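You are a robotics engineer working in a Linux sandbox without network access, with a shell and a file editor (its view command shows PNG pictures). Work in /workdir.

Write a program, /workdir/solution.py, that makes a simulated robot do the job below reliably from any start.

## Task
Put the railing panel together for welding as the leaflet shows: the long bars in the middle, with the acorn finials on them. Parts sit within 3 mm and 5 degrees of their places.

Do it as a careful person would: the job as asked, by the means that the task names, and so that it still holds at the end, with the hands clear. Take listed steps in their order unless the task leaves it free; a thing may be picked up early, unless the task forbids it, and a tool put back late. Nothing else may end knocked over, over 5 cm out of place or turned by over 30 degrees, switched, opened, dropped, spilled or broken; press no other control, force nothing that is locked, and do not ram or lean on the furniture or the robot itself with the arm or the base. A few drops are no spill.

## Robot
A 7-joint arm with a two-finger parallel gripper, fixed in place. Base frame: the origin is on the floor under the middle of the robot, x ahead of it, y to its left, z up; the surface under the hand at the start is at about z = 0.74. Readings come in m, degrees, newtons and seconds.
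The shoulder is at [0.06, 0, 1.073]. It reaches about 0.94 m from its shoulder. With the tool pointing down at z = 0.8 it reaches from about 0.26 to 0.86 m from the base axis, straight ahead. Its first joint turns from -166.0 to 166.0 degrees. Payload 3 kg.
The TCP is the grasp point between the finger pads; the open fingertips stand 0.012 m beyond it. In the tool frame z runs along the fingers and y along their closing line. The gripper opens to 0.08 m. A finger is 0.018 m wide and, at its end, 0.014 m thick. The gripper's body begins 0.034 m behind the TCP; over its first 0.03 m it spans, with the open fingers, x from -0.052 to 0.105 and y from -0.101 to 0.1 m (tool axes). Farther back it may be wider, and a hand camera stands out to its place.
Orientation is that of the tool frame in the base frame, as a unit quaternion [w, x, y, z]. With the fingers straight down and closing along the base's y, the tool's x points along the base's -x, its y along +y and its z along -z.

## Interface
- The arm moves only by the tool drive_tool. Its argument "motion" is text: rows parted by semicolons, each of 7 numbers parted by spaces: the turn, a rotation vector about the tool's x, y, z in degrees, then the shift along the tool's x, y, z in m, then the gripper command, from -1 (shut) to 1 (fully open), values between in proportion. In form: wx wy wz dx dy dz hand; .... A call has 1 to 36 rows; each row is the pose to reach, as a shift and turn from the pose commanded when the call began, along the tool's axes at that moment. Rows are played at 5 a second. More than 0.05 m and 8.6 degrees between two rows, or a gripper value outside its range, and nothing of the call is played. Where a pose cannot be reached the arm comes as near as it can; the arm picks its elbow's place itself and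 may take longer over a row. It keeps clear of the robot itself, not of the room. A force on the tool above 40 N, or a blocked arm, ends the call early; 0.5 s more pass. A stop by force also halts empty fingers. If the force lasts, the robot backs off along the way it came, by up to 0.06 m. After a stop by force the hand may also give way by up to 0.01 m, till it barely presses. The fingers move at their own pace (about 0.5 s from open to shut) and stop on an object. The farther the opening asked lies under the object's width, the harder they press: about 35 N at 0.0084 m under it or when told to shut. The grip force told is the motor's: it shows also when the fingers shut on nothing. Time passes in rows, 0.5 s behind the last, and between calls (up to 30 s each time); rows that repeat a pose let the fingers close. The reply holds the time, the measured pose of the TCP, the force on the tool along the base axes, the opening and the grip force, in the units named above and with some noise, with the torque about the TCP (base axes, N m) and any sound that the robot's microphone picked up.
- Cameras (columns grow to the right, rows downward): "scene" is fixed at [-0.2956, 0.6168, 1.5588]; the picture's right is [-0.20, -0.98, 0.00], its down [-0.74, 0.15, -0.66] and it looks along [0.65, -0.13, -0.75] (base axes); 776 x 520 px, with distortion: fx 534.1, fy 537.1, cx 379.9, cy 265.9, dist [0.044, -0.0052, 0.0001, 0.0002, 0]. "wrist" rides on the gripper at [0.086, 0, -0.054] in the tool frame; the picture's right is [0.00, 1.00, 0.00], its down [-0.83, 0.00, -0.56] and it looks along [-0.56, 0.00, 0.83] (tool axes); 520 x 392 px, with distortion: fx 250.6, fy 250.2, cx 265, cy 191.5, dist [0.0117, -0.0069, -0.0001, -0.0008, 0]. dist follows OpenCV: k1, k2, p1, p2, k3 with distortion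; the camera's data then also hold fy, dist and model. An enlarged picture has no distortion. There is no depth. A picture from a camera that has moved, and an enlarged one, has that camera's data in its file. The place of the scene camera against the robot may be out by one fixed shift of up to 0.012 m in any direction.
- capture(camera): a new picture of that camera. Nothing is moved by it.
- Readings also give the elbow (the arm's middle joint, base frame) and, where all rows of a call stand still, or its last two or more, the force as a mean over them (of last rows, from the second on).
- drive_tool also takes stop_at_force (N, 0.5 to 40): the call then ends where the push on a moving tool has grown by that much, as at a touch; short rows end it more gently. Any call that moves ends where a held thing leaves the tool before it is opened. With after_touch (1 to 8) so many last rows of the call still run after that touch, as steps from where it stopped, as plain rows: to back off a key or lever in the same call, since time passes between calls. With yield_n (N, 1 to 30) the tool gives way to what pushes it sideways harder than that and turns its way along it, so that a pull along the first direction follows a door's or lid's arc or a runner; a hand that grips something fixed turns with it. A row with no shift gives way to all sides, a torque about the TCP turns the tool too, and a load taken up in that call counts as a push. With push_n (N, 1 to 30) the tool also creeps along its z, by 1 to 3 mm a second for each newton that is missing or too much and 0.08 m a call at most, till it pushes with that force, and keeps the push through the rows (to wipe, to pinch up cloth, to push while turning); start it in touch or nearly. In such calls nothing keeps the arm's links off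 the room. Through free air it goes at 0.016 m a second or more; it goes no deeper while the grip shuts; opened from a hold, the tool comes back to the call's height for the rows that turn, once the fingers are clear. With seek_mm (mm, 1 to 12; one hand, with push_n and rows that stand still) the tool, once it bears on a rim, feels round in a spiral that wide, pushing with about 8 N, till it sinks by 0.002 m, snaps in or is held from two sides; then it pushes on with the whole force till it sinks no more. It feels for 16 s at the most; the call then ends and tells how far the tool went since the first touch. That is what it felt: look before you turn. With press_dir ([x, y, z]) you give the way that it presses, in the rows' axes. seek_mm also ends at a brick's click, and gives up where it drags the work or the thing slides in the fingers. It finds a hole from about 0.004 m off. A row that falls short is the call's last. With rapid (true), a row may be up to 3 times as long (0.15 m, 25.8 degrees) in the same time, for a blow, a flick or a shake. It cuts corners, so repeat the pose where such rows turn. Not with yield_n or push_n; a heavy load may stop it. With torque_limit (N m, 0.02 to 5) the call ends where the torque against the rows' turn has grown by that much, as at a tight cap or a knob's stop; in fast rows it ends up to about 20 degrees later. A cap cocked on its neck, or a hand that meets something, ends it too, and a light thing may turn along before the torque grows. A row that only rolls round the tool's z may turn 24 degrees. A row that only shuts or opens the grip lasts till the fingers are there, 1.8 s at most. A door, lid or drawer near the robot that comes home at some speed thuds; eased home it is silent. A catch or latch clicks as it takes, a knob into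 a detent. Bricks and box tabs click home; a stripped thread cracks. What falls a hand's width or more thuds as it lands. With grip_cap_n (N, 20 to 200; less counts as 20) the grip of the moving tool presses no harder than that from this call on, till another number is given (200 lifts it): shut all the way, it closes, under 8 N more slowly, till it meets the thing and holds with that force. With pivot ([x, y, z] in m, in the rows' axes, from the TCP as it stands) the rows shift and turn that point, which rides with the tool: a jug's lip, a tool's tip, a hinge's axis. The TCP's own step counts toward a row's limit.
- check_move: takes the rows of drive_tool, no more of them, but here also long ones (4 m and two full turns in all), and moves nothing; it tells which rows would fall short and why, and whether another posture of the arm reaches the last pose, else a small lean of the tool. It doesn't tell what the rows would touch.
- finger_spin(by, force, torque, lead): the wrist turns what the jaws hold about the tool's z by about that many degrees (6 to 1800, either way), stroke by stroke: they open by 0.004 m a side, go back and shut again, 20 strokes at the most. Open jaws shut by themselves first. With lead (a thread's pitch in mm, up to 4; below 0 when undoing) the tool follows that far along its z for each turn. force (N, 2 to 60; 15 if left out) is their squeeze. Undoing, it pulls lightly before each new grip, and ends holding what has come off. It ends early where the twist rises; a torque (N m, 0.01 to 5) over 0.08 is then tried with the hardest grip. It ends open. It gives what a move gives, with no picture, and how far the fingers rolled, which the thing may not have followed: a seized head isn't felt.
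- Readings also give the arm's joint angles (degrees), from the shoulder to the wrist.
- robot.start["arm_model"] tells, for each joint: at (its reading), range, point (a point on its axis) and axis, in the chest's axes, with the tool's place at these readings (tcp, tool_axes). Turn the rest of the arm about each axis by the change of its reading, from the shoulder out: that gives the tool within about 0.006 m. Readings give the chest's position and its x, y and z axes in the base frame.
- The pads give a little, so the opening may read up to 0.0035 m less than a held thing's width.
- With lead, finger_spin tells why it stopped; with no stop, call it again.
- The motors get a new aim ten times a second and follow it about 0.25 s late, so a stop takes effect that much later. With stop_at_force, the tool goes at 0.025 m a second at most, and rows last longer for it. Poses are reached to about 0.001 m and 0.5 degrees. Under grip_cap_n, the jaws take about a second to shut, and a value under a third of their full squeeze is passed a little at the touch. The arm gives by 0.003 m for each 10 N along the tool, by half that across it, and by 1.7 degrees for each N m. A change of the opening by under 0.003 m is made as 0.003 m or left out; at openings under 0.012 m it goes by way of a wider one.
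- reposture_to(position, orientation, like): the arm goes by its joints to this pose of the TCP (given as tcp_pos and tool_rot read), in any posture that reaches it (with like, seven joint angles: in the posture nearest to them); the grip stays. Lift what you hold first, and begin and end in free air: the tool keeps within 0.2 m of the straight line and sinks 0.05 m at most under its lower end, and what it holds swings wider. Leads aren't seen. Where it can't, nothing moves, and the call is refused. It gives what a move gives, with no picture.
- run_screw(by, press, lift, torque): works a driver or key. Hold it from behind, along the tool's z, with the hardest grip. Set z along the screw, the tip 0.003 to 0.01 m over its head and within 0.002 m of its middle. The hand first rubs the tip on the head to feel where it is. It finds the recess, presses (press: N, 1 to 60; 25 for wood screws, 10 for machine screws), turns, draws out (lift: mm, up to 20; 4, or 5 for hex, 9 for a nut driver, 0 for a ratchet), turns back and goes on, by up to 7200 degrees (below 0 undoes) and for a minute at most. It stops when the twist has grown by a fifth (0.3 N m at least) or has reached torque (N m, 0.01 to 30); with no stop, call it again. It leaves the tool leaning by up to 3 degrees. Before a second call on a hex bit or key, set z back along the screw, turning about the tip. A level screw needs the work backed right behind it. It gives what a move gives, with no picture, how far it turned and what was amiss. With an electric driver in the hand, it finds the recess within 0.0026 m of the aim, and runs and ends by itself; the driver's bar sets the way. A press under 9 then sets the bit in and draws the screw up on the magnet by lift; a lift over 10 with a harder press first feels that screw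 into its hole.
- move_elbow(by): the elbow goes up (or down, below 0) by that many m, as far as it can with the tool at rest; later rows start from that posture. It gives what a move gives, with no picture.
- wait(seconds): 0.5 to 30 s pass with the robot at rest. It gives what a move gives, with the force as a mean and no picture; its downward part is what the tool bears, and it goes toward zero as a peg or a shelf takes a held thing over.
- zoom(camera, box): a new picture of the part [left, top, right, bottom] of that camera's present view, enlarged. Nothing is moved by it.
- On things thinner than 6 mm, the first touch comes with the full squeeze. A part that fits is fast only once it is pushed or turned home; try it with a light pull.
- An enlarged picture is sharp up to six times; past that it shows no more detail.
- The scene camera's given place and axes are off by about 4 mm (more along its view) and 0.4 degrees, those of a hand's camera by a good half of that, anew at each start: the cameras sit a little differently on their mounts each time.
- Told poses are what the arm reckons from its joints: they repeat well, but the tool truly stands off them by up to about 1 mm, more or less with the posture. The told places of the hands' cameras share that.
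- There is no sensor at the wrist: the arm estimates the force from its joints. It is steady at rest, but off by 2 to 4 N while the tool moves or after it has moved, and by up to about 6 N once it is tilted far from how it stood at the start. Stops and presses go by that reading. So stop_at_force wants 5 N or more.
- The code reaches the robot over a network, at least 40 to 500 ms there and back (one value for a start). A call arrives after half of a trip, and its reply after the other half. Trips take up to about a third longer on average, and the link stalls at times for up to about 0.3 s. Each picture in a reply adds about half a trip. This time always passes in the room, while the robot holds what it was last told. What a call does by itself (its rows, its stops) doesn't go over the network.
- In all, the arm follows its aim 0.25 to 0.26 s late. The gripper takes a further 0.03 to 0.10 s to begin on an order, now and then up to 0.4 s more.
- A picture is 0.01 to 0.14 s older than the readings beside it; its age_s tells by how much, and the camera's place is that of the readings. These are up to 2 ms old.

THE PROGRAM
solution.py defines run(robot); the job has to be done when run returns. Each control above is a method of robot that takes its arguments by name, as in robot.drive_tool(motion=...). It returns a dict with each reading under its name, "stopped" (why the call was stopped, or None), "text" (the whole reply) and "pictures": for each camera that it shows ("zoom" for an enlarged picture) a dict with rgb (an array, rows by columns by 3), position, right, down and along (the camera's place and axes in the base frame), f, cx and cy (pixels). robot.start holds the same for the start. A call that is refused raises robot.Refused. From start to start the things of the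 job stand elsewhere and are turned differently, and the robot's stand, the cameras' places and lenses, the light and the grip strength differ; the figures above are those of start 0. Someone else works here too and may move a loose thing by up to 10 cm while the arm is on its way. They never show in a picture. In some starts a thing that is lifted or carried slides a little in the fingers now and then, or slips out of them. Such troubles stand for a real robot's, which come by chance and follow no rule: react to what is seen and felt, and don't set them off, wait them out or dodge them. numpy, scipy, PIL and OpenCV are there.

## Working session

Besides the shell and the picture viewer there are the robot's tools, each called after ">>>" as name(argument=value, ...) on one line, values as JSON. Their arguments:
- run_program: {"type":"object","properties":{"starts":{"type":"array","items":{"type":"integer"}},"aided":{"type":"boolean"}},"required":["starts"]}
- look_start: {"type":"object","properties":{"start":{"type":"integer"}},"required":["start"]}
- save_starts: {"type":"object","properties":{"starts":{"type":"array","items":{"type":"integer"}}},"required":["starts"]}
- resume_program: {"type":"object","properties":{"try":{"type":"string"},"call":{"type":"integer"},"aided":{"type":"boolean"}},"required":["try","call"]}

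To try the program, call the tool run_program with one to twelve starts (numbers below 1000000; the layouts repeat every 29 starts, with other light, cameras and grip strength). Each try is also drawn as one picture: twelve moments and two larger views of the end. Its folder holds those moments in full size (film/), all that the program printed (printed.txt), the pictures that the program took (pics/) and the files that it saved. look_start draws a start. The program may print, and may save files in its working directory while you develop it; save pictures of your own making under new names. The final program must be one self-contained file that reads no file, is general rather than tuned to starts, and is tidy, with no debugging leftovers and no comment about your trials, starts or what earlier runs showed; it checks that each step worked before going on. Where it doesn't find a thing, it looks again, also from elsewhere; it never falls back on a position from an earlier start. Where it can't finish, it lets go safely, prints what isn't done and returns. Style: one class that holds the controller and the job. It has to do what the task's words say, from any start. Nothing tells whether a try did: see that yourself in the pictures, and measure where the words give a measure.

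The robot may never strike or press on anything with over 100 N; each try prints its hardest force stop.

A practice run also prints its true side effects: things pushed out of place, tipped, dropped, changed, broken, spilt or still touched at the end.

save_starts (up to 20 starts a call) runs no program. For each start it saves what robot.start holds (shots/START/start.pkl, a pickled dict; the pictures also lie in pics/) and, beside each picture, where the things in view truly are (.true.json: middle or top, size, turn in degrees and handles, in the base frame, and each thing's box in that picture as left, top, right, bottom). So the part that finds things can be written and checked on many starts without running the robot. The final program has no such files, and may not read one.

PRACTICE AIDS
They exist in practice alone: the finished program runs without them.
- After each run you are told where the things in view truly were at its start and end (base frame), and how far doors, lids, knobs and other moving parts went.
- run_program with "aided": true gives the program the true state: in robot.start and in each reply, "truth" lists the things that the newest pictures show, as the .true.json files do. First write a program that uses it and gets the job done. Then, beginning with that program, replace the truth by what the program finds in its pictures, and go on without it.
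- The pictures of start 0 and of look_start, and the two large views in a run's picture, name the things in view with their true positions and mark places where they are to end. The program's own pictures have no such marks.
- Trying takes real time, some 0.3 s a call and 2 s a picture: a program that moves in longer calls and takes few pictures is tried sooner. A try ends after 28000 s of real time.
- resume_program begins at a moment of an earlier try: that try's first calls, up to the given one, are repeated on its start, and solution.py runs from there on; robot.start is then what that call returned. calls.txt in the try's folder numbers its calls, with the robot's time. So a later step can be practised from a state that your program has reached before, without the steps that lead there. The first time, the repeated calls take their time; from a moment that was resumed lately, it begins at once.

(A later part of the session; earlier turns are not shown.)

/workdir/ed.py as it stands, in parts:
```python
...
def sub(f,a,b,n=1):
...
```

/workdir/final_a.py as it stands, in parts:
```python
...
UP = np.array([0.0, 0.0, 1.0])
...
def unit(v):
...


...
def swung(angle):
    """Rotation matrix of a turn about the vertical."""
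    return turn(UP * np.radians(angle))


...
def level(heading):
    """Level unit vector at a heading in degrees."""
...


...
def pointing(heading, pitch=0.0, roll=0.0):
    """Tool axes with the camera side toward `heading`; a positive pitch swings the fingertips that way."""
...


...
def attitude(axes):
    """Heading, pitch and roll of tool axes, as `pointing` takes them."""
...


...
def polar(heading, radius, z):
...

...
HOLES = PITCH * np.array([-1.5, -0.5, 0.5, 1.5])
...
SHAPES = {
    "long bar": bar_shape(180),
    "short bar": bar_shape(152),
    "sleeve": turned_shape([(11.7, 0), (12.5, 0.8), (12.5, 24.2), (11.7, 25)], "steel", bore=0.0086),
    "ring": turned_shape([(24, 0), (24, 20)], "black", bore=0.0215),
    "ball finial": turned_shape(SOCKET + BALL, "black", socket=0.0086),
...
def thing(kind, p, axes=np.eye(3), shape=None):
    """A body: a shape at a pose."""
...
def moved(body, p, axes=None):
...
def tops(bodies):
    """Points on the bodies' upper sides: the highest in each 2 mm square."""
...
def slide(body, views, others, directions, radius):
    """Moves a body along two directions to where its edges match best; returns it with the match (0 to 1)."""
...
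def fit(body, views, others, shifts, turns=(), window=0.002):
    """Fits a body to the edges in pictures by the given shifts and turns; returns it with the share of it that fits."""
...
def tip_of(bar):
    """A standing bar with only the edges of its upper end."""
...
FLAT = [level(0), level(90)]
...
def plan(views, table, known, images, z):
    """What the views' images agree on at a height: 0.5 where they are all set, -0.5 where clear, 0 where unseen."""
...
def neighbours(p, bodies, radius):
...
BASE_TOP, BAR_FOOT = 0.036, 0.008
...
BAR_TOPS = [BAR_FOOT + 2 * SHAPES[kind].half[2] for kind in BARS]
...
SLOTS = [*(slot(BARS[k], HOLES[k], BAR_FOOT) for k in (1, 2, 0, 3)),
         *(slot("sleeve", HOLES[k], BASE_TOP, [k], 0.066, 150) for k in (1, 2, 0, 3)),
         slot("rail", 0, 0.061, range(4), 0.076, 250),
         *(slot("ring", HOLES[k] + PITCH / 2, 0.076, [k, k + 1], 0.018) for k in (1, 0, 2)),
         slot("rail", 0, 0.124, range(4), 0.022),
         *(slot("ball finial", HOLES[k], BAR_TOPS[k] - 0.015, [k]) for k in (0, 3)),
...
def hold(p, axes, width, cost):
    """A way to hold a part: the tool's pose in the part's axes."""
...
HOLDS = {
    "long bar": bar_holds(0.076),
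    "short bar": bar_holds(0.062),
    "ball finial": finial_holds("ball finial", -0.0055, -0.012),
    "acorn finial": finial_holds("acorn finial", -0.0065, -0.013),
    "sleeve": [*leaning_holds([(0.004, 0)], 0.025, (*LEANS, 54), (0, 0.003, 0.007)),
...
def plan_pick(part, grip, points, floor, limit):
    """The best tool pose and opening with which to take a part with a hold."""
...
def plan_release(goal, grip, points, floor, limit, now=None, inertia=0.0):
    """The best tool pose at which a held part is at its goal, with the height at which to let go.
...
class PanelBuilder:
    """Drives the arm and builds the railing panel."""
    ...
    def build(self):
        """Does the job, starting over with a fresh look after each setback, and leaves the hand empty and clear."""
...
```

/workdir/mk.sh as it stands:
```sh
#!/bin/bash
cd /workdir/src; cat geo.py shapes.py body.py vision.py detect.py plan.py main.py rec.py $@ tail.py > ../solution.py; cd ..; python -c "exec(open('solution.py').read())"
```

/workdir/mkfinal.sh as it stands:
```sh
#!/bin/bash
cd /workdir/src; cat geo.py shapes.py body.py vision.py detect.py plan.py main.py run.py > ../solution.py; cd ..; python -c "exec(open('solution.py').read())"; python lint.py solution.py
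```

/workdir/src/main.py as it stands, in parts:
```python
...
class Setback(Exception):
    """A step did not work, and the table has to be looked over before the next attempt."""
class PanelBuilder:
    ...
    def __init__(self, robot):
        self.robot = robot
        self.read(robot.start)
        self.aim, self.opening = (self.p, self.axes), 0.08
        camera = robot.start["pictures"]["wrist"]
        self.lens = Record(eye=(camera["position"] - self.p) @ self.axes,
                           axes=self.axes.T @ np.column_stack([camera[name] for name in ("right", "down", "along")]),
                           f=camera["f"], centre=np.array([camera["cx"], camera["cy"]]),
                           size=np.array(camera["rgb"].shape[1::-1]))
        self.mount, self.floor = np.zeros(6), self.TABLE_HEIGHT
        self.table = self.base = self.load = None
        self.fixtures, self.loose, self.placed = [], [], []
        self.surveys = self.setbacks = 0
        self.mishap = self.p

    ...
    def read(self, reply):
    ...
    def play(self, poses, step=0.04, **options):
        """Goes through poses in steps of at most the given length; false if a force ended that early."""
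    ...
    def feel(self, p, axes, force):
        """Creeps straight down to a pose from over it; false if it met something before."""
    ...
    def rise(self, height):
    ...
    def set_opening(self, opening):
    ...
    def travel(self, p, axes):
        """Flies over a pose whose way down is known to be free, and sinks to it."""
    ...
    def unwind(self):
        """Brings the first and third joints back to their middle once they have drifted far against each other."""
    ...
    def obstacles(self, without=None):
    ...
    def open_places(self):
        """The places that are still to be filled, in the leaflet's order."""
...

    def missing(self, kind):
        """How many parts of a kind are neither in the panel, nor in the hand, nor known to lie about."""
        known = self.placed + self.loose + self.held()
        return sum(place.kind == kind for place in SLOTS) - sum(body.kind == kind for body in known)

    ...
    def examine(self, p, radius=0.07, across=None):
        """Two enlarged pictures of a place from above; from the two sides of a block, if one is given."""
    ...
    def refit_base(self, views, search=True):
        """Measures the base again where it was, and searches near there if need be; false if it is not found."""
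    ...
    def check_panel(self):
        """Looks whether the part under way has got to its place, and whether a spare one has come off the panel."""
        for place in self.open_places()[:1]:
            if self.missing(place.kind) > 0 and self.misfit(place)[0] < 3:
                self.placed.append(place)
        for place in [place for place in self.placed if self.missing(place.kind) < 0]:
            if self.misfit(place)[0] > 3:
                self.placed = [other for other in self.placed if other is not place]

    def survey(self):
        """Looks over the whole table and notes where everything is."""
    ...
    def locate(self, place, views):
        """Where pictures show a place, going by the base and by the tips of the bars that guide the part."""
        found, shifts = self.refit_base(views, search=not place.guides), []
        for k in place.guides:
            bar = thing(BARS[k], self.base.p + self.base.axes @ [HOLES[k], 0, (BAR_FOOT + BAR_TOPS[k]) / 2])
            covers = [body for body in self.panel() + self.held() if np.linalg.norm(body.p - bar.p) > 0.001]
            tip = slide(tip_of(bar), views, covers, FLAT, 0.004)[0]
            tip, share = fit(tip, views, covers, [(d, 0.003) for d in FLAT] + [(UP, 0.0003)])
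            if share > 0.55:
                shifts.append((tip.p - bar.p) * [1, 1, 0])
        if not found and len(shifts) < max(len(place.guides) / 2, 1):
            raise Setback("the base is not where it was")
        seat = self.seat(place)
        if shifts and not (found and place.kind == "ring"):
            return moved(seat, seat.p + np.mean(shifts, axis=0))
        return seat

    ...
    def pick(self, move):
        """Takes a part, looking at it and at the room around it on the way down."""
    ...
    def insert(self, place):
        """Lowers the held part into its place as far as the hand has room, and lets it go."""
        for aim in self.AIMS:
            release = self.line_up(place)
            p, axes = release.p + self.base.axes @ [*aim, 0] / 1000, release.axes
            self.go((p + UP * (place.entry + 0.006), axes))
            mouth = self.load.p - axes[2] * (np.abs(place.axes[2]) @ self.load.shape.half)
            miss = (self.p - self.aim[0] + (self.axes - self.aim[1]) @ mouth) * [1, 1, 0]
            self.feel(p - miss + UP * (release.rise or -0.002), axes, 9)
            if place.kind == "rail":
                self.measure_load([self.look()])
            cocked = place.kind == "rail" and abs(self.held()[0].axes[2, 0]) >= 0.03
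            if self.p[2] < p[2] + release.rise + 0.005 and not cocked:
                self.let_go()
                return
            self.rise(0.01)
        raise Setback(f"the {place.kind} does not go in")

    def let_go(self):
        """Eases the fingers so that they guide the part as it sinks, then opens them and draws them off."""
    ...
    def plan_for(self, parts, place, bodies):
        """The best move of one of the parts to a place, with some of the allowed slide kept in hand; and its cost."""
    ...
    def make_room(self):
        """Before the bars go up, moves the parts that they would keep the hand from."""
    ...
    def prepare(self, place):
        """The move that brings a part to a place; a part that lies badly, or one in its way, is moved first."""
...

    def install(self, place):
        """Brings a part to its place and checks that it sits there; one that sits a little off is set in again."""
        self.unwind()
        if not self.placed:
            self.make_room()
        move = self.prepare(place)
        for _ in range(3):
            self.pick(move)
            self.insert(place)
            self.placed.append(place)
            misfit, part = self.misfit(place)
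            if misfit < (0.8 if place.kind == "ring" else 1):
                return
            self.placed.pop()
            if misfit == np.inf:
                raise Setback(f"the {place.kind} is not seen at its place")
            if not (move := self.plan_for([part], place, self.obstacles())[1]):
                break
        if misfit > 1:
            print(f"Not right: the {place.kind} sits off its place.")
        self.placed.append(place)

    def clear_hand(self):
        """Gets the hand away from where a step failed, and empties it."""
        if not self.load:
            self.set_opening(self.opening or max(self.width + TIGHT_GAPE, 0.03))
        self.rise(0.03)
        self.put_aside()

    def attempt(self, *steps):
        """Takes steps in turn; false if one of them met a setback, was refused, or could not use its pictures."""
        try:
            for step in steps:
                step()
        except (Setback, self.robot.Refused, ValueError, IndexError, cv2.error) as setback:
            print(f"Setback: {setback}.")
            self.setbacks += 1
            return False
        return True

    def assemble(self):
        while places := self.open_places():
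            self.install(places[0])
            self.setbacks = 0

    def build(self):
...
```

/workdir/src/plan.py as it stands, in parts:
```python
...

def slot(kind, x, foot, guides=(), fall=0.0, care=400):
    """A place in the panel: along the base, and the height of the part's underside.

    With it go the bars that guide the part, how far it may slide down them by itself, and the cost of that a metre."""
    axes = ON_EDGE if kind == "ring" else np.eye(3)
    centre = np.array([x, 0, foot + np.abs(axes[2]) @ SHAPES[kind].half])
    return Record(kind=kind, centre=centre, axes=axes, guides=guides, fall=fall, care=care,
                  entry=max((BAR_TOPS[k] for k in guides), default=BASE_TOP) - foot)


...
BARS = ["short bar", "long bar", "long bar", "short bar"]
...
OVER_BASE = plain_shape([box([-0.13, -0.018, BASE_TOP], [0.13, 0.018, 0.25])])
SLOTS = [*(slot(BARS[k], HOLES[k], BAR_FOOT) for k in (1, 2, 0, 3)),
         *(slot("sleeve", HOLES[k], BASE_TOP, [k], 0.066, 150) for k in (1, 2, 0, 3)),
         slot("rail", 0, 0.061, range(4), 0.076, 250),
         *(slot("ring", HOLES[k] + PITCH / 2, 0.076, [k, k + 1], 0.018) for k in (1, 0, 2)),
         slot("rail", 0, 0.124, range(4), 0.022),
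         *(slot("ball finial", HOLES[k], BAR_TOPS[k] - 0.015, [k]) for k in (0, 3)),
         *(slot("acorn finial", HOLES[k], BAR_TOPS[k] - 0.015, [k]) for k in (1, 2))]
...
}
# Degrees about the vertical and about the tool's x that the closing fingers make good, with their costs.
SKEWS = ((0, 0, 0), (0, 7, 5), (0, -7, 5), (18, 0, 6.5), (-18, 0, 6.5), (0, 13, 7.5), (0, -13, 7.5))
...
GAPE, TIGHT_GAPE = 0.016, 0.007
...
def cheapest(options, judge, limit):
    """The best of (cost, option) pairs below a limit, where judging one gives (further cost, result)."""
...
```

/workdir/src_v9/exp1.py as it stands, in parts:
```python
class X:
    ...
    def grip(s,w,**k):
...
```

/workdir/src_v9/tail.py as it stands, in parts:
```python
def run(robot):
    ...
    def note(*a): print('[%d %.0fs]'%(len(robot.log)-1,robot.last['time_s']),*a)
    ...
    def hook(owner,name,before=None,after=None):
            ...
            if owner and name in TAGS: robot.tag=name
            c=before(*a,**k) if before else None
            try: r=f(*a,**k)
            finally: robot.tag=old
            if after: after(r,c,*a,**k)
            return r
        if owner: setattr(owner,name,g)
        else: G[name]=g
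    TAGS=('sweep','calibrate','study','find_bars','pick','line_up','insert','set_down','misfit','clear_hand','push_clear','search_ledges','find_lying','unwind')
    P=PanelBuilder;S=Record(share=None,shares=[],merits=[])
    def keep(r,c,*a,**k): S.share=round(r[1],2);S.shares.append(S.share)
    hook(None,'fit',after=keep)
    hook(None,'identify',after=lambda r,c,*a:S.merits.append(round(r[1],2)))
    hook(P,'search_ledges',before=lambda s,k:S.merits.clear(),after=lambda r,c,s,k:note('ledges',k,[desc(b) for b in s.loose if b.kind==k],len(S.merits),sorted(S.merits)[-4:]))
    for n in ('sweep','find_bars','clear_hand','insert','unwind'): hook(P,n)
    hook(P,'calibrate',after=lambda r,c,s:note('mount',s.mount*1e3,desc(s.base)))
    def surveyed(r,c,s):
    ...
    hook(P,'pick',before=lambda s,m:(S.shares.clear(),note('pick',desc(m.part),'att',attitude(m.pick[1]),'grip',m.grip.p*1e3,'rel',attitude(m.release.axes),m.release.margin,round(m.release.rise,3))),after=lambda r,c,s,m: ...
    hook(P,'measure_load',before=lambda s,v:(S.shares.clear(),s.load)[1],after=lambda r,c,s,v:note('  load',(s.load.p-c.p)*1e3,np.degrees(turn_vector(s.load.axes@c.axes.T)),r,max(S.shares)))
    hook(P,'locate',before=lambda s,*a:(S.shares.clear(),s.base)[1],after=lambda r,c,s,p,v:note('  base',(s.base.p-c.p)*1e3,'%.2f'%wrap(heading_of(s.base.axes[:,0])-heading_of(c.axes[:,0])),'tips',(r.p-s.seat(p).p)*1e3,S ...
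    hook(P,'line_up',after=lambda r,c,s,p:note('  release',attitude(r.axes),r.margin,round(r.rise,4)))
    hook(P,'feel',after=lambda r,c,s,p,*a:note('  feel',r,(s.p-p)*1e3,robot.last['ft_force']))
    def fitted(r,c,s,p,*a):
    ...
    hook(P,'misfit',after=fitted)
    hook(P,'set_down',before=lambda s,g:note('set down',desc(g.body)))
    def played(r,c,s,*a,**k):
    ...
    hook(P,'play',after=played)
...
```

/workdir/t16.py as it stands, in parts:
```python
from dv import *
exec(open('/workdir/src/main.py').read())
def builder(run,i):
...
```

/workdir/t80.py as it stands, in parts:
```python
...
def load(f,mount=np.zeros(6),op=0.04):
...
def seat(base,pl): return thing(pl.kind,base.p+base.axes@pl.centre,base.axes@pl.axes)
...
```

```bash
cd /workdir; grep -h -E "pick rail" runs/03[04]*/out.txt | sed -E 's/ +/ /g; s/.*grip/grip/' | awk '{print $2,$3,$4,$5,$(NF-1),$NF}' | sort | uniq -c | sort -rn | head -20; cat > t84.py <<'EOF'
from t80 import *
floor=0.74
ENDS=[hold([x,0,z],pointing(0,lean),0.03,abs(lean)/10+abs(x)/0.03+extra) for x in (0,-0.066,0.066,-0.099,0.099) for lean in (0,15,-15,30,-30) for z,extra in ((0.0072,0),)]
for r,h in ((0.5,0),(0.5,90),(0.65,0),(0.65,45),(0.65,90),(0.75,0),(0.75,90),(0.4,0),(0.4,90)):
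    base=thing('base',polar(20,r,floor),swung(20+h))
    panel=[seat(base,pl) for pl in SLOTS[:13]]
    rail=panel[-1]; pts=tops([base]+panel[:-1])
    res=[]
    for g in ENDS:
        c,pk=plan_pick(rail,g,pts,floor,60)
        if pk: res.append((round(c+g.cost,1),round(g.p[0]*1000),np.round(attitude(pk[1])-[20+h,0,0]).tolist(),round(pk[2],3)))
    print(r,h,sorted(res)[:6])
EOF
python3 t84.py
```

```text
     14 [0. 0. 7.2] rel 0.003 0.071
      5 [0. 0. 7.2] rel 0.003 0.008
      4 [-33. 0. 7.2] rel 0.0015 0.017
      3 [33. 0. 7.2] rel 0.0015 0.017
      2 [-33. 0. 10.] rel 0.012 0
      2 [ 0. 0. 10.] 0.003 0.068
      1 [33. 0. 7.2] rel 0.012 0
      1 [33. 0. 10.] rel 0.003 0.016
      1 [-33. 0. 7.2] rel 0.012 0
      1 [-33. 0. 10.] rel 0.003 0.016
      1 [ 0. 0. 10.] 0.012 0
0.5 0 [(np.float64(4.7), 99, [180.0, 0.0, -0.0], 0.046), (np.float64(6.6), -99, [180.0, 15.0, -0.0], 0.046), (np.float64(7.0), -66, [180.0, 15.0, -0.0], 0.046), (np.float64(7.0), 99, [0.0, -15.0, -0.0], 0.046), (np.float64(7.4), 66, [0.0, -15.0, -0.0], 0.046), (np.float64(8.2), -99, [180.0, 30.0, -0.0], 0.046)]
0.5 90 [(np.float64(4.3), 99, [-180.0, 0.0, -0.0], 0.046), (np.float64(6.8), -99, [-180.0, 15.0, -0.0], 0.046), (np.float64(6.8), 99, [-180.0, -15.0, -0.0], 0.046), (np.float64(7.2), -66, [-180.0, 15.0, -0.0], 0.046), (np.float64(7.2), 66, [-180.0, -15.0, -0.0], 0.046), (np.float64(8.6), -99, [-180.0, 30.0, -0.0], 0.046)]
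0.65 0 [(np.float64(4.3), 99, [180.0, 0.0, -0.0], 0.046), (np.float64(7.0), -66, [180.0, 15.0, -0.0], 0.046), (np.float64(7.4), 66, [0.0, -15.0, -0.0], 0.046), (np.float64(14.6), 99, [182.0, -15.0, -7.0], 0.046), (np.float64(14.7), -99, [180.0, -15.0, -0.0], 0.037), (np.float64(15.0), -99, [-2.0, 15.0, -7.0], 0.046)]
0.65 45 [(np.float64(4.3), 99, [180.0, 0.0, -0.0], 0.046), (np.float64(6.7), -99, [180.0, 15.0, -0.0], 0.046), (np.float64(7.1), -66, [180.0, 15.0, -0.0], 0.046), (np.float64(7.1), 99, [180.0, -15.0, -0.0], 0.046), (np.float64(7.4), 66, [180.0, -15.0, -0.0], 0.046), (np.float64(9.1), 99, [180.0, -30.0, -0.0], 0.046)]
0.65 90 [(np.float64(4.3), 99, [-180.0, 0.0, -0.0], 0.046), (np.float64(6.8), -99, [-180.0, 15.0, -0.0], 0.046), (np.float64(6.8), 99, [-180.0, -15.0, -0.0], 0.046), (np.float64(7.2), -66, [-180.0, 15.0, -0.0], 0.046), (np.float64(7.2), 66, [-180.0, -15.0, -0.0], 0.046), (np.float64(8.6), -99, [-180.0, 30.0, -0.0], 0.046)]
0.75 0 [(np.float64(4.3), 99, [180.0, 0.0, -0.0], 0.046), (np.float64(7.4), 99, [180.0, -15.0, -0.0], 0.046), (np.float64(7.5), 66, [180.0, -15.0, -0.0], 0.046), (np.float64(7.9), -99, [0.0, 15.0, -0.0], 0.046), (np.float64(7.9), -66, [0.0, 15.0, -0.0], 0.046), (np.float64(15.1), -99, [0.0, -15.0, -0.0], 0.037)]
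0.75 90 [(np.float64(4.3), 99, [-180.0, 0.0, -0.0], 0.046), (np.float64(6.8), -99, [-180.0, 15.0, -0.0], 0.046), (np.float64(6.8), 99, [-180.0, -15.0, -0.0], 0.046), (np.float64(7.2), -66, [-180.0, 15.0, -0.0], 0.046), (np.float64(7.2), 66, [-180.0, -15.0, -0.0], 0.046), (np.float64(8.7), -99, [-180.0, 30.0, -0.0], 0.046)]
0.4 0 [(np.float64(4.7), 99, [0.0, 0.0, -0.0], 0.046), (np.float64(6.6), -99, [180.0, 15.0, -0.0], 0.046), (np.float64(7.0), -66, [180.0, 15.0, -0.0], 0.046), (np.float64(7.0), 99, [0.0, -15.0, -0.0], 0.046), (np.float64(7.4), 66, [0.0, -15.0, -0.0], 0.046), (np.float64(8.2), -99, [180.0, 30.0, -0.0], 0.046)]
0.4 90 [(np.float64(4.6), 99, [-180.0, 0.0, -0.0], 0.046), (np.float64(6.9), -99, [-180.0, 15.0, -0.0], 0.046), (np.float64(6.9), 99, [-180.0, -15.0, -0.0], 0.046), (np.float64(7.3), -66, [-180.0, 15.0, -0.0], 0.046), (np.float64(7.3), 66, [-180.0, -15.0, -0.0], 0.046), (np.float64(8.7), -99, [-180.0, 30.0, -0.0], 0.046)]
```

```bash
cd /workdir; cat > t85.py <<'EOF'
from t80 import *
floor=0.74
pl=SLOTS[12]
for r,h in ((0.55,0),(0.55,20),(0.55,45),(0.55,70),(0.55,90),(0.55,110),(0.55,135),(0.55,160)):
    base=thing('base',polar(20,r,floor),swung(20+h))
    panel=[seat(base,p) for p in SLOTS[:12]]
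    pts=tops([base]+panel)
    goal=Record(body=seat(base,pl),fall=0.018,care=pl.care,lift=pl.entry+0.02)
    out=[]
    for g in HOLDS['rail'][:18:2]:
        c,rel=plan_release(goal,g,pts,floor,60)
        if rel: out.append((round(float(c+g.cost),1),round(g.p[0]*1000),round(attitude(g.axes)[1]),rel.margin,round(float(rel.rise),4)))
    print(r,h,sorted(out)[:4])
EOF
python3 t85.py; grep -h -E "pick rail" runs/03[04]*/out.txt | sed -E 's/ +/ /g' | cut -c1-200
```

```text
0.55 0 [(5.6, 0, 0, 0.003, 0.0078), (14.0, -33, 0, 0.0015, 0.0168), (14.0, 33, 0, 0.0015, 0.0168), (16.5, -33, 15, 0.0015, 0.0173)]
0.55 20 [(5.6, 0, 0, 0.003, 0.0078), (14.0, -33, 0, 0.0015, 0.0168), (14.0, 33, 0, 0.0015, 0.0168), (16.5, -33, 15, 0.0015, 0.0172)]
0.55 45 [(5.6, 0, 0, 0.003, 0.0078), (14.0, -33, 0, 0.0015, 0.0168), (14.0, 33, 0, 0.0015, 0.0168), (16.7, -33, 15, 0.0015, 0.0173)]
0.55 70 [(5.6, 0, 0, 0.003, 0.0078), (14.0, -33, 0, 0.0015, 0.0168), (14.0, 33, 0, 0.0015, 0.0168), (16.7, -33, 15, 0.0015, 0.0173)]
0.55 90 [(5.6, 0, 0, 0.003, 0.0078), (14.0, -33, 0, 0.0015, 0.0168), (14.0, 33, 0, 0.0015, 0.0168), (16.7, -33, 15, 0.0015, 0.0173)]
0.55 110 [(5.6, 0, 0, 0.003, 0.0078), (14.0, -33, 0, 0.0015, 0.0168), (14.0, 33, 0, 0.0015, 0.0168), (16.7, -33, -15, 0.0015, 0.0173)]
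0.55 135 [(5.6, 0, 0, 0.003, 0.0078), (14.0, -33, 0, 0.0015, 0.0168), (14.0, 33, 0, 0.0015, 0.0168), (16.6, -33, -15, 0.0015, 0.0173)]
0.55 160 [(5.6, 0, 0, 0.003, 0.0078), (14.0, -33, 0, 0.0015, 0.0168), (14.0, 33, 0, 0.0015, 0.0168), (16.6, -33, 15, 0.0015, 0.0173)]
[87 189s] pick rail [658. 117.3 747.4] z[0.0, 0.0, 1.0] h44 att [223.5 15. -0. ] grip [ 0. 0. 10.] rel [183.7 15. -0. ] 0.012 0
[289 616s] pick rail [350.3 330.6 747.4] z[0.0, 0.0, 1.0] h-176 att [183.7 0. -0. ] grip [0. 0. 7.2] rel [242.7 0. -0. ] 0.003 0.071
[411 881s] pick rail [665.1 33.9 747.4] z[0.0, 0.0, 1.0] h48 att [228.5 0. -0. ] grip [-33. 0. 7.2] rel [242.7 0. -0. ] 0.0015 0.017
[288 588s] pick rail [ 557.2 -296.5 747.5] z[0.0, 0.0, 1.0] h177 att [177.2 15. -0. ] grip [-33. 0. 10.] rel [123.2 15. -0. ] 0.012 0
[305 625s] pick rail [428.4 240.6 747.5] z[0.0, 0.0, 1.0] h123 att [-56.8 0. -0. ] grip [0. 0. 7.2] rel [-89.6 0. -0. ] 0.003 0.071
[424 883s] pick rail [ 532.4 -341.8 747.5] z[0.0, 0.0, 1.0] h3 att [183. 0. -0.] grip [0. 0. 7.2] rel [-89.6 0. -0. ] 0.003 0.008
[269 548s] pick rail [633.5 203.7 747.5] z[0.0, 0.0, 1.0] h31 att [210.7 0. -0. ] grip [0. 0. 7.2] rel [-59.7 0. -0. ] 0.003 0.071
[260 586s] pick rail [699.5 190.9 747.4] z[0.0, 0.0, 1.0] h45 att [207.1 0. -0. ] grip [ 0. 0. 10.] rel [-36.1 0. -0. ] 0.003 0.068
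[346 773s] pick rail [747.9 390.5 747.4] z[0.0, 0.0, 1.0] h143 att [-19.2 0. -0. ] grip [-33. 0. 7.2] rel [-36. 0. -0.] 0.0015 0.017
[265 539s] pick rail [642.1 183.6 747.3] z[0.0, 0.0, 1.0] h56 att [235.5 0. -0. ] grip [0. 0. 7.2] rel [ 0.1 0. -0. ] 0.003 0.071
[372 767s] pick rail [835.8 220.8 747.3] z[0.0, 0.0, 1.0] h28 att [207.9 0. -0. ] grip [33. 0. 7.2] rel [ 0.1 0. -0. ] 0.0015 0.017
[304 637s] pick rail [629. 305.5 747.3] z[0.0, 0.0, 1.0] h40 att [220.5 15. -0. ] grip [-33. 0. 10.] rel [-22.7 15. -0. ] 0.012 0
[321 678s] pick rail [275.9 516.7 747.3] z[0.0, 0.0, 1.0] h157 att [-22.7 0. -0. ] grip [0. 0. 7.2] rel [226.7 0. -0. ] 0.003 0.071
[476 1015s] pick rail [856.3 207.5 748.9] z[0.06, -0.02, 1.0] h67 att [246.9 -14.7 -3.6] grip [33. 0. 10.] rel [ 46.7 -15. -0. ] 0.003 0.016
[269 551s] pick rail [ 419.9 -477.8 747.4] z[0.0, 0.0, 1.0] h72 att [71.6 0. -0. ] grip [0. 0. 7.2] rel [229.4 0. -0. ] 0.003 0.071
[355 725s] pick rail [ 113.8 -565.5 747.4] z[0.0, 0.0, 1.0] h136 att [136. 0. -0.] grip [-33. 0. 7.2] rel [49.5 0. -0. ] 0.0015 0.017
[265 566s] pick rail [730.5 263.4 747.4] z[0.0, 0.0, 1.0] h55 att [235.1 0. -0. ] grip [0. 0. 7.2] rel [-55. 0. -0.] 0.003 0.071
[290 630s] pick rail [758.6 339.8 747.4] z[0.0, 0.0, 1.0] h55 att [234.5 0. -0. ] grip [0. 0. 7.2] rel [-54.9 0. -0. ] 0.003 0.071
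[433 954s] pick rail [568.6 233.7 747.4] z[0.0, 0.0, 1.0] h33 att [194.9 0. -0. ] grip [0. 0. 7.2] rel [-54.9 0. -0. ] 0.003 0.008
[324 740s] pick rail [631.9 204.3 747.3] z[0.0, 0.0, 1.0] h31 att [210.6 0. -0. ] grip [0. 0. 7.2] rel [-59.8 0. -0. ] 0.003 0.071
[413 932s] pick rail [722.6 105.7 747.3] z[0.0, 0.0, 1.0] h41 att [221.3 0. -0. ] grip [0. 0. 7.2] rel [-59.7 0. -0. ] 0.003 0.008
[88 201s] pick rail [738.9 232.8 747.1] z[0.0, 0.0, 1.0] h44 att [223.7 0. -0. ] grip [33. 0. 7.2] rel [-23.9 0. -0. ] 0.012 0
[116 287s] pick rail [668.7 206.4 747.1] z[0.0, 0.0, 1.0] h44 att [223.6 0. -0. ] grip [-33. 0. 7.2] rel [156.1 0. -0. ] 0.012 0
[378 853s] pick rail [262.3 457.2 747.1] z[0.0, 0.0, 1.0] h156 att [-23.9 0. -0. ] grip [0. 0. 7.2] rel [234.3 0. -0. ] 0.003 0.071
[480 1071s] pick rail [783.7 90.2 747.1] z[0.0, 0.0, 1.0] h54 att [234. 0. -0.] grip [0. 0. 7.2] rel [234.3 0. -0. ] 0.003 0.008
[267 603s] pick rail [ 489.2 -306.5 747.1] z[0.0, 0.0, 1.0] h173 att [172.7 0. -0. ] grip [ 0. 0. 10.] rel [207.7 0. -0. ] 0.003 0.068
[354 797s] pick rail [ 489.1 -216.9 747.1] z[0.0, 0.0, 1.0] h178 att [178.1 0. -0. ] grip [-33. 0. 7.2] rel [207.7 0. -0. ] 0.0015 0.017
[263 554s] pick rail [822. -17.6 747.4] z[0.0, 0.0, 1.0] h6 att [186.3 0. -0. ] grip [0. 0. 7.2] rel [215.3 0. -0. ] 0.003 0.071
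[352 754s] pick rail [636.6 214.9 747.4] z[0.0, 0.0, 1.0] h44 att [224.3 0. -0. ] grip [0. 0. 7.2] rel [215.2 0. -0. ] 0.003 0.008
[305 669s] pick rail [639.9 184.5 748.3] z[0.0, 0.0, 1.0] h55 att [235.3 0. -0. ] grip [0. 0. 7.2] rel [ 0. 0. -0.] 0.003 0.071
[413 895s] pick rail [833.8 220.4 748.3] z[0.0, 0.0, 1.0] h28 att [207.7 0. -0. ] grip [33. 0. 7.2] rel [ 0.1 0. -0. ] 0.0015 0.017
[427 1045s] pick rail [ 682.6 -239.7 747. ] z[0.0, 0.0, 1.0] h87 att [266.6 0. -0. ] grip [0. 0. 7.2] rel [214.3 0. -0. ] 0.003 0.071
[538 1293s] pick rail [ 414.7 -313. 747. ] z[0.0, 0.0, 1.0] h175 att [175.2 15. -0. ] grip [-33. 0. 10.] rel [214.3 15. -0. ] 0.003 0.016
[306 692s] pick rail [ 443. -422.2 747.3] z[0.0, 0.0, 1.0] h177 att [176.8 0. -0. ] grip [0. 0. 7.2] rel [-85.3 0. -0. ] 0.003 0.071
[393 874s] pick rail [ 462.7 -339.3 747.3] z[0.0, 0.0, 1.0] h175 att [174.5 0. -0. ] grip [33. 0. 7.2] rel [-85.2 0. -0. ] 0.0015 0.017
```

```bash
cd /workdir; tail -5 src/plan.py >/dev/null; sed -n 200,222p src/plan.py; cat > t86.py <<'EOF'
from t80 import *
import pickle
for run,call in (('030_start118',411),('030_start71',355),('030_start59',372)):
    log=pickle.load(open(f'runs/{run}/log.pkl','rb'))
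    w=[l for l in log[:call+1] if 'world' in l][-1]['world']
    bodies=[thing(k,p,a) for k,p,a in w['things']]; floor=w['floor']
    base=[b for b in bodies if b.kind=='base'][0]; pl=SLOTS[12]
    rails=[b for b in bodies if b.kind=='rail' and b.p[2]<0.77]
    goal=Record(body=seat(base,pl),fall=0.018,care=pl.care,lift=pl.entry+0.02)
    pts=tops(neighbours(goal.body.p,[b for b in bodies if b is not rails[0]],0.4))
    print(run,len(rails))
    for g in HOLDS['rail'][:18:6]:
        c,rel=plan_release(goal,g,pts,floor,60)
        c2,pk=plan_pick(rails[0],g,tops(neighbours(rails[0].p,[b for b in bodies if b is not rails[0]],0.4)),floor,60)
        print('  ',g.p,g.cost,c,rel and (rel.margin,rel.rise),c2)
EOF
python3 t86.py
```

```text
def plan_move(parts, goal, bodies, floor):
    """The best way to take one of some like parts, from among all the bodies, and bring it to a goal; with its cost."""
    def around(p, without):
        return tops([body for body in neighbours(p, bodies, 0.4) if body is not without])

    near_goal = around(goal.body.p, parts[0] if len(parts) == 1 else None)
    near_parts = [around(part.p, part) for part in parts]

    def judge(grip, limit):
        release_cost, release = plan_release(goal, grip, near_goal, floor, limit)
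        best = (np.inf, None)
        for part, points in zip(parts, near_parts) if release else ():
            cost, pick = plan_pick(part, grip, points, floor, min(limit, best[0]) - release_cost)
            if pick:
                best = (cost + release_cost, Record(part=part, grip=grip, pick=pick, release=release))
        return best

    return cheapest([(grip.cost, grip) for grip in HOLDS[parts[0].kind]], judge, 60)


# Planning pushes for parts that the hand can't take where they lie

030_start118 1
   [0.     0.     0.0072] 0.0 5.620000000000006 (0.003, np.float64(0.007800000000000015)) inf
   [-0.033   0.      0.0072] 3.3000000000000003 10.720000009486379 (0.0015, np.float64(0.01680000000000001)) 1.0
   [0.033  0.     0.0072] 3.3000000000000003 10.720000009486379 (0.0015, np.float64(0.01680000000000001)) 1.4861724486654513
030_start71 1
   [0.     0.     0.0072] 0.0 5.905293366506681 (0.003, np.float64(0.007800000000000015)) inf
   [-0.033   0.      0.0072] 3.3000000000000003 11.016908351792917 (0.0015, np.float64(0.01680000000000001)) 0.36751017902656075
   [0.033  0.     0.0072] 3.3000000000000003 10.955040728794053 (0.0015, np.float64(0.01680000000000001)) 7.624944742383736
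030_start59 1
   [0.     0.     0.0072] 0.0 5.619999999999962 (0.003, np.float64(0.007799999999999904)) inf
   [-0.033   0.      0.0072] 3.3000000000000003 10.71999999999996 (0.0015, np.float64(0.0167999999999999)) 0.9853303948153621
   [0.033  0.     0.0072] 3.3000000000000003 10.71999999999996 (0.0015, np.float64(0.0167999999999999)) 0.36000720844659995
```

```bash
cd /workdir; cp -r src src_v10; cat ed.py; cat > e7.py <<'EOF'
from ed import *
sub('src/plan.py','''def slot(kind, x, foot, guides=(), fall=0.0, care=400):
    """A place in the panel: along the base, and the height of the part's underside.

    With it go the bars that guide the part, how far it may slide down them by itself, and the cost of that a metre."""''',
'''def slot(kind, x, foot, guides=(), fall=0.0, care=400, leeway=1.0):
    """A place in the panel: along the base, and the height of the part's underside.

    With it go the bars that guide the part, how far it may slide down them by itself, the cost of that a metre,
    and the share of the tolerance by which the part is left to sit off."""''')
sub('src/plan.py','''guides=guides, fall=fall, care=care,
''','''guides=guides, fall=fall, care=care, leeway=leeway,
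''')
sub('src/plan.py','''SLOTS = [*(slot(BARS''','''TOP_RAIL = slot("rail", 0, 0.124, range(4), 0.022, leeway=0.5)
SLOTS = [*(slot(BARS''')
sub('src/plan.py','''[k, k + 1], 0.018) for k in (1, 0, 2)),
         slot("rail", 0, 0.124, range(4), 0.022),
''','''[k, k + 1], 0.018, leeway=0.8) for k in (1, 0, 2)),
         TOP_RAIL,
''')
sub('src/plan.py','''# Degrees about the vertical and about the tool's x''','''# Holds for the top rail once it is seated, outside of the long bars.
OUTER_HOLDS = [hold([x, 0, 0.0072], pointing(0, lean), 0.03, abs(lean) / 10 + abs(x) / 0.03)
               for x in (-0.066, 0.066, -0.099, 0.099) for lean in (0, 15, -15, 30, -30)]
# Degrees about the vertical and about the tool's x''')
sub('src/main.py','''        self.fixtures, self.loose, self.placed = [], [], []
''','''        self.fixtures, self.loose, self.placed, self.unchecked = [], [], [], []
''')
sub('src/main.py','''    def missing(self, kind):''','''    def mark(self, place, filled):
        """Notes that a place has been filled and is yet to be checked, or that it is open again."""
        self.placed, self.unchecked = ([other for other in places if other is not place] + [place] * filled
                                       for places in (self.placed, self.unchecked))

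    def missing(self, kind):''')
sub('src/main.py','''self.misfit(place)[0] < 3:
                self.placed.append(place)
''','''self.misfit(place)[0] < 3:
                self.mark(place, filled=True)
''')
sub('src/main.py','''                self.placed = [other for other in self.placed if other is not place]

    def survey''','''                self.mark(place, filled=False)

    def survey''')
sub('src/main.py','''        seat = self.seat(place)
        views = self.examine(seat.p, seat.shape.reach + 0.02, self.base)
        covers = [self.base, *(self.seat(other) for other in self.placed if other is not place)]
''','''        views = self.examine(self.seat(place).p, SHAPES[place.kind].reach + 0.02, self.base)
        if place.kind == "rail":
            self.refit_base(views, search=False)
        seat, covers = self.seat(place), [self.base, *(self.seat(other) for other in self.placed if other is not place)]
''')
sub('src/main.py','''                self.let_go()
                return
            self.rise(0.01)''','''                self.mark(place, filled=True)
                self.let_go()
                return
            self.rise(0.01)''')
s=open('src/main.py').read()
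a=s.index('    def install(self, place):'); b=s.index('    def clear_hand(self):')
s=s[:a]+'''    def install(self, place):
        """Brings a part to its place."""
        self.unwind()
        if not self.placed:
            self.make_room()
        self.pick(self.prepare(place))
        self.insert(place)

    def set_in_again(self, place, part):
        """Lifts a part that sits off its place and sets it in anew; false if the hand can't get at it."""
        seat = self.seat(place)
        if move := self.plan_for([part], place, [body for body in self.obstacles() if (body.p != seat.p).any()])[1]:
            self.mark(place, filled=False)
            self.pick(move)
            self.insert(place)
        return bool(move)

    def plumb(self, place, rail):
        """Slides the top rail, which holds the bars however they lean, to its place; false if the hand has no room.

        It goes a little farther and comes back, since the bars have play in it."""
        goal, points = Record(body=rail, fall=0, care=0, lift=0.05), tops(self.obstacles())
        pose = cheapest([(grip.cost, grip) for grip in OUTER_HOLDS],
                        lambda grip, limit: plan_release(goal, grip, points, self.floor, limit), 60)[1]
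        if not pose:
            return False
        self.opening = 2 * rail.shape.half[1] + GAPE
        self.travel(pose.p + 0.04 * UP, pose.axes)
        if not self.feel(pose.p, pose.axes, 9):
            raise Setback("the hand met something on its way to the top rail")
        self.set_opening(0.0)
        seat, lift = self.seat(place), 0.0015 * UP
        change = seat.axes @ rail.axes.T
        p = np.append((seat.p + change @ (pose.p - rail.p))[:2], pose.p[2])
        beyond = p + 0.0008 * unit((seat.p - rail.p) * [1, 1, 0])
        path = [(q, change @ pose.axes) for q in (beyond + lift, beyond + lift, p + lift, p)]
        self.play([(pose.p + lift, pose.axes), *path], 0.002, stop_at_force=12)
        self.let_go()
        return True

    def true_up(self, place):
        """Checks that a part sits at its place, and corrects it if it sits a little off."""
        correct = self.plumb if place is TOP_RAIL else self.set_in_again
        for tries_left in (2, 1, 0):
            misfit, part = self.misfit(place)
            if misfit == np.inf:
                self.mark(place, filled=False)
                raise Setback(f"the {place.kind} is not seen at its place")
            if misfit < place.leeway or not (tries_left and self.setbacks < 4 and correct(place, part)):
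                break
        if misfit > 1:
            print(f"Not right: the {place.kind} sits off its place.")
        self.unchecked.pop()

'''+s[b:]
open('src/main.py','w').write(s)
sub('src/main.py','''        while places := self.open_places():
            self.install(places[0])
            self.setbacks = 0
''','''        while self.unchecked or self.open_places():
            if not self.unchecked:
                self.install(self.open_places()[0])
            self.true_up(self.unchecked[-1])
            self.setbacks = 0
''')
EOF
python3 e7.py; diff -r src_v10 src | head -150; cat src/exp8.py
```

```text
import re
def path(f): return '/workdir/src/'+f+('' if f.endswith('.py') else '.py')
def sub(f,a,b,n=1):
    s=open(path(f)).read(); assert s.count(a)>=1,(f,a); open(path(f),'w').write(s.replace(a,b) if n==0 else s.replace(a,b,n))
def swap(f,name,new,indent=None):
    """replace a def or method by new text"""
    s=open(path(f)).read()
    indent='    ' if '\n    def '+name+'(' in s and '\ndef '+name+'(' not in s else ''
    a=s.index('\n'+indent+'def '+name+'(')+1
    m=re.search(r'\n\n'+(indent+r'(def |# )' if indent else r'\n\S'),s[a:])
    b=a+m.start()+1 if m else len(s)
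    if not new: b+=1 if indent else 2
    open(path(f),'w').write(s[:a]+new.lstrip('\n')+s[b:])


def job(robot):
    """dev: goes on from a resumed moment"""
    robot.start={**robot.start,'pictures':robot.capture(camera='wrist')['pictures']}
    B=PanelBuilder(robot);B.placed=SLOTS[:PLACED];B.setbacks=1
    B.base=thing('base',BASE[:2]+[.74],turn(UP*np.radians(BASE[2])))
    B.mount=np.array(MOUNT)
    stop=SLOTS[PLACED+1];inst=B.install
    def install(p):
        if p is stop: raise KeyboardInterrupt
        inst(p)
    B.install=install
    try: B.build()
    except KeyboardInterrupt: B.withdraw()
PLACED=7;BASE=[0.4555257751551242, 0.32688312482333703, 46.78510061426665];MOUNT=[-0.00018353311721634055, 6.427501712740101e-05, -0.0005445239998426332, -0.00047850675750654736, 0.0008798887503038668, 0.0013447304800348785]Traceback (most recent call last):
  File "/workdir/e7.py", line 2, in <module>
    sub('src/plan.py','''def slot(kind, x, foot, guides=(), fall=0.0, care=400):
    ~~~^^^^^^^^^^^^^^^^^^^^^^^^^^^^^^^^^^^^^^^^^^^^^^^^^^^^^^^^^^^^^^^^^^^^^^^^^
        """A place in the panel: along the base, and the height of the part's underside.
        ^^^^^^^^^^^^^^^^^^^^^^^^^^^^^^^^^^^^^^^^^^^^^^^^^^^^^^^^^^^^^^^^^^^^^^^^^^^^^^^^
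    ...<5 lines>...
        With it go the bars that guide the part, how far it may slide down them by itself, the cost of that a metre,
        ^^^^^^^^^^^^^^^^^^^^^^^^^^^^^^^^^^^^^^^^^^^^^^^^^^^^^^^^^^^^^^^^^^^^^^^^^^^^^^^^^^^^^^^^^^^^^^^^^^^^^^^^^^^^
        and the share of the tolerance by which the part is left to sit off."""''')
        ^^^^^^^^^^^^^^^^^^^^^^^^^^^^^^^^^^^^^^^^^^^^^^^^^^^^^^^^^^^^^^^^^^^^^^^^^^^
  File "/workdir/ed.py", line 4, in sub
    s=open(path(f)).read(); assert s.count(a)>=1,(f,a); open(path(f),'w').write(s.replace(a,b) if n==0 else s.replace(a,b,n))
      ~~~~^^^^^^^^^
FileNotFoundError: [Errno 2] No such file or directory: '/workdir/src/src/plan.py'
```

```bash
cd /workdir; python3 - <<'EOF'
s=open('e7.py').read()
s=s.replace("sub('src/","sub('")
a=s.index("        seat = self.seat(place)\n        if move := self.plan_for([part], place, [body")
b=s.index("        return bool(move)")
s=s[:a]+'''        self.mark(place, filled=False)
        if move := self.plan_for([part], place, self.obstacles())[1]:
            self.pick(move)
            self.insert(place)
        self.mark(place, filled=True)
'''+s[b:]
open('e7.py','w').write(s)
EOF
python3 e7.py; python3 - <<'EOF'
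import sys; sys.path.insert(0,'/workdir')
from ed import *
sub('tail',"    hook(P,'set_down',before","    hook(P,'plumb',after=lambda r,c,s,p,rail:note('  plumbed',r))\n    hook(P,'set_down',before")
sub('tail',"'find_lying','unwind')","'find_lying','unwind','plumb')")
EOF
cat > src/exp9.py <<'EOF'


def job(robot):
    """dev: skews the top rail on purpose, and has it trued again"""
    B=PanelBuilder(robot);inst=B.install;rng=np.random.default_rng(int(robot.start['pictures']['wrist']['f']*1000))
    def tips():
        views=B.examine(B.seat(TOP_RAIL).p,0.146,B.base);B.refit_base(views,search=False);out=[]
        for k in range(4):
            bar=thing(BARS[k],B.base.p+B.base.axes@[HOLES[k],0,(BAR_FOOT+BAR_TOPS[k])/2])
            cov=[x for x in B.panel() if np.linalg.norm(x.p-bar.p)>0.001]
            t=slide(tip_of(bar),views,cov,FLAT,0.005)[0]
            t,sh=fit(t,views,cov,[(d,0.003) for d in FLAT]+[(UP,0.0003)])
            out.append(((t.p-bar.p)@B.base.axes*1000)[:2])
        note('  TIPS',*out,'base',B.base.p*1e3)
    state=dict(done=False)
    def install(p):
        if p is SLOTS[13] and not state['done']:
            state['done']=True;tips()
            for k in range(4):
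                off=0.003*level(rng.uniform(0,360))
                rail=B.misfit(TOP_RAIL)[1];seat=B.seat
                B.seat=lambda q:(moved(seat(q),seat(q).p+off) if q is TOP_RAIL else seat(q))
                note('SKEW',off@B.base.axes*1e3)
                try: B.plumb(TOP_RAIL,rail)
                finally: del B.seat
                tips()
                B.mark(TOP_RAIL,True);B.true_up(TOP_RAIL);tips()
        inst(p)
    B.install=install
    B.build()
EOF
./mkfinal.sh; ./mk.sh exp9.py
```

```text
unused method __init__
unused run
twice []
shadows mark {'filled'}
unread fields ['slopes', 'offsets', 'weights', 'spans', 'margin', 'release']
120 0
125 0
130 0
140 0
2048 lines
```

```bash
cd /workdir; sed -i 's/filled=True/done=True/; s/filled=False/done=False/; s/def mark(self, place, filled)/def mark(self, place, done)/; s/\[place\] \* filled/[place] * done/' src/main.py; ./mkfinal.sh | head -5; ./mk.sh exp9.py
```

```text
unused method __init__
unused run
twice []
unread fields ['slopes', 'offsets', 'weights', 'spans', 'margin', 'release']
120 0
```

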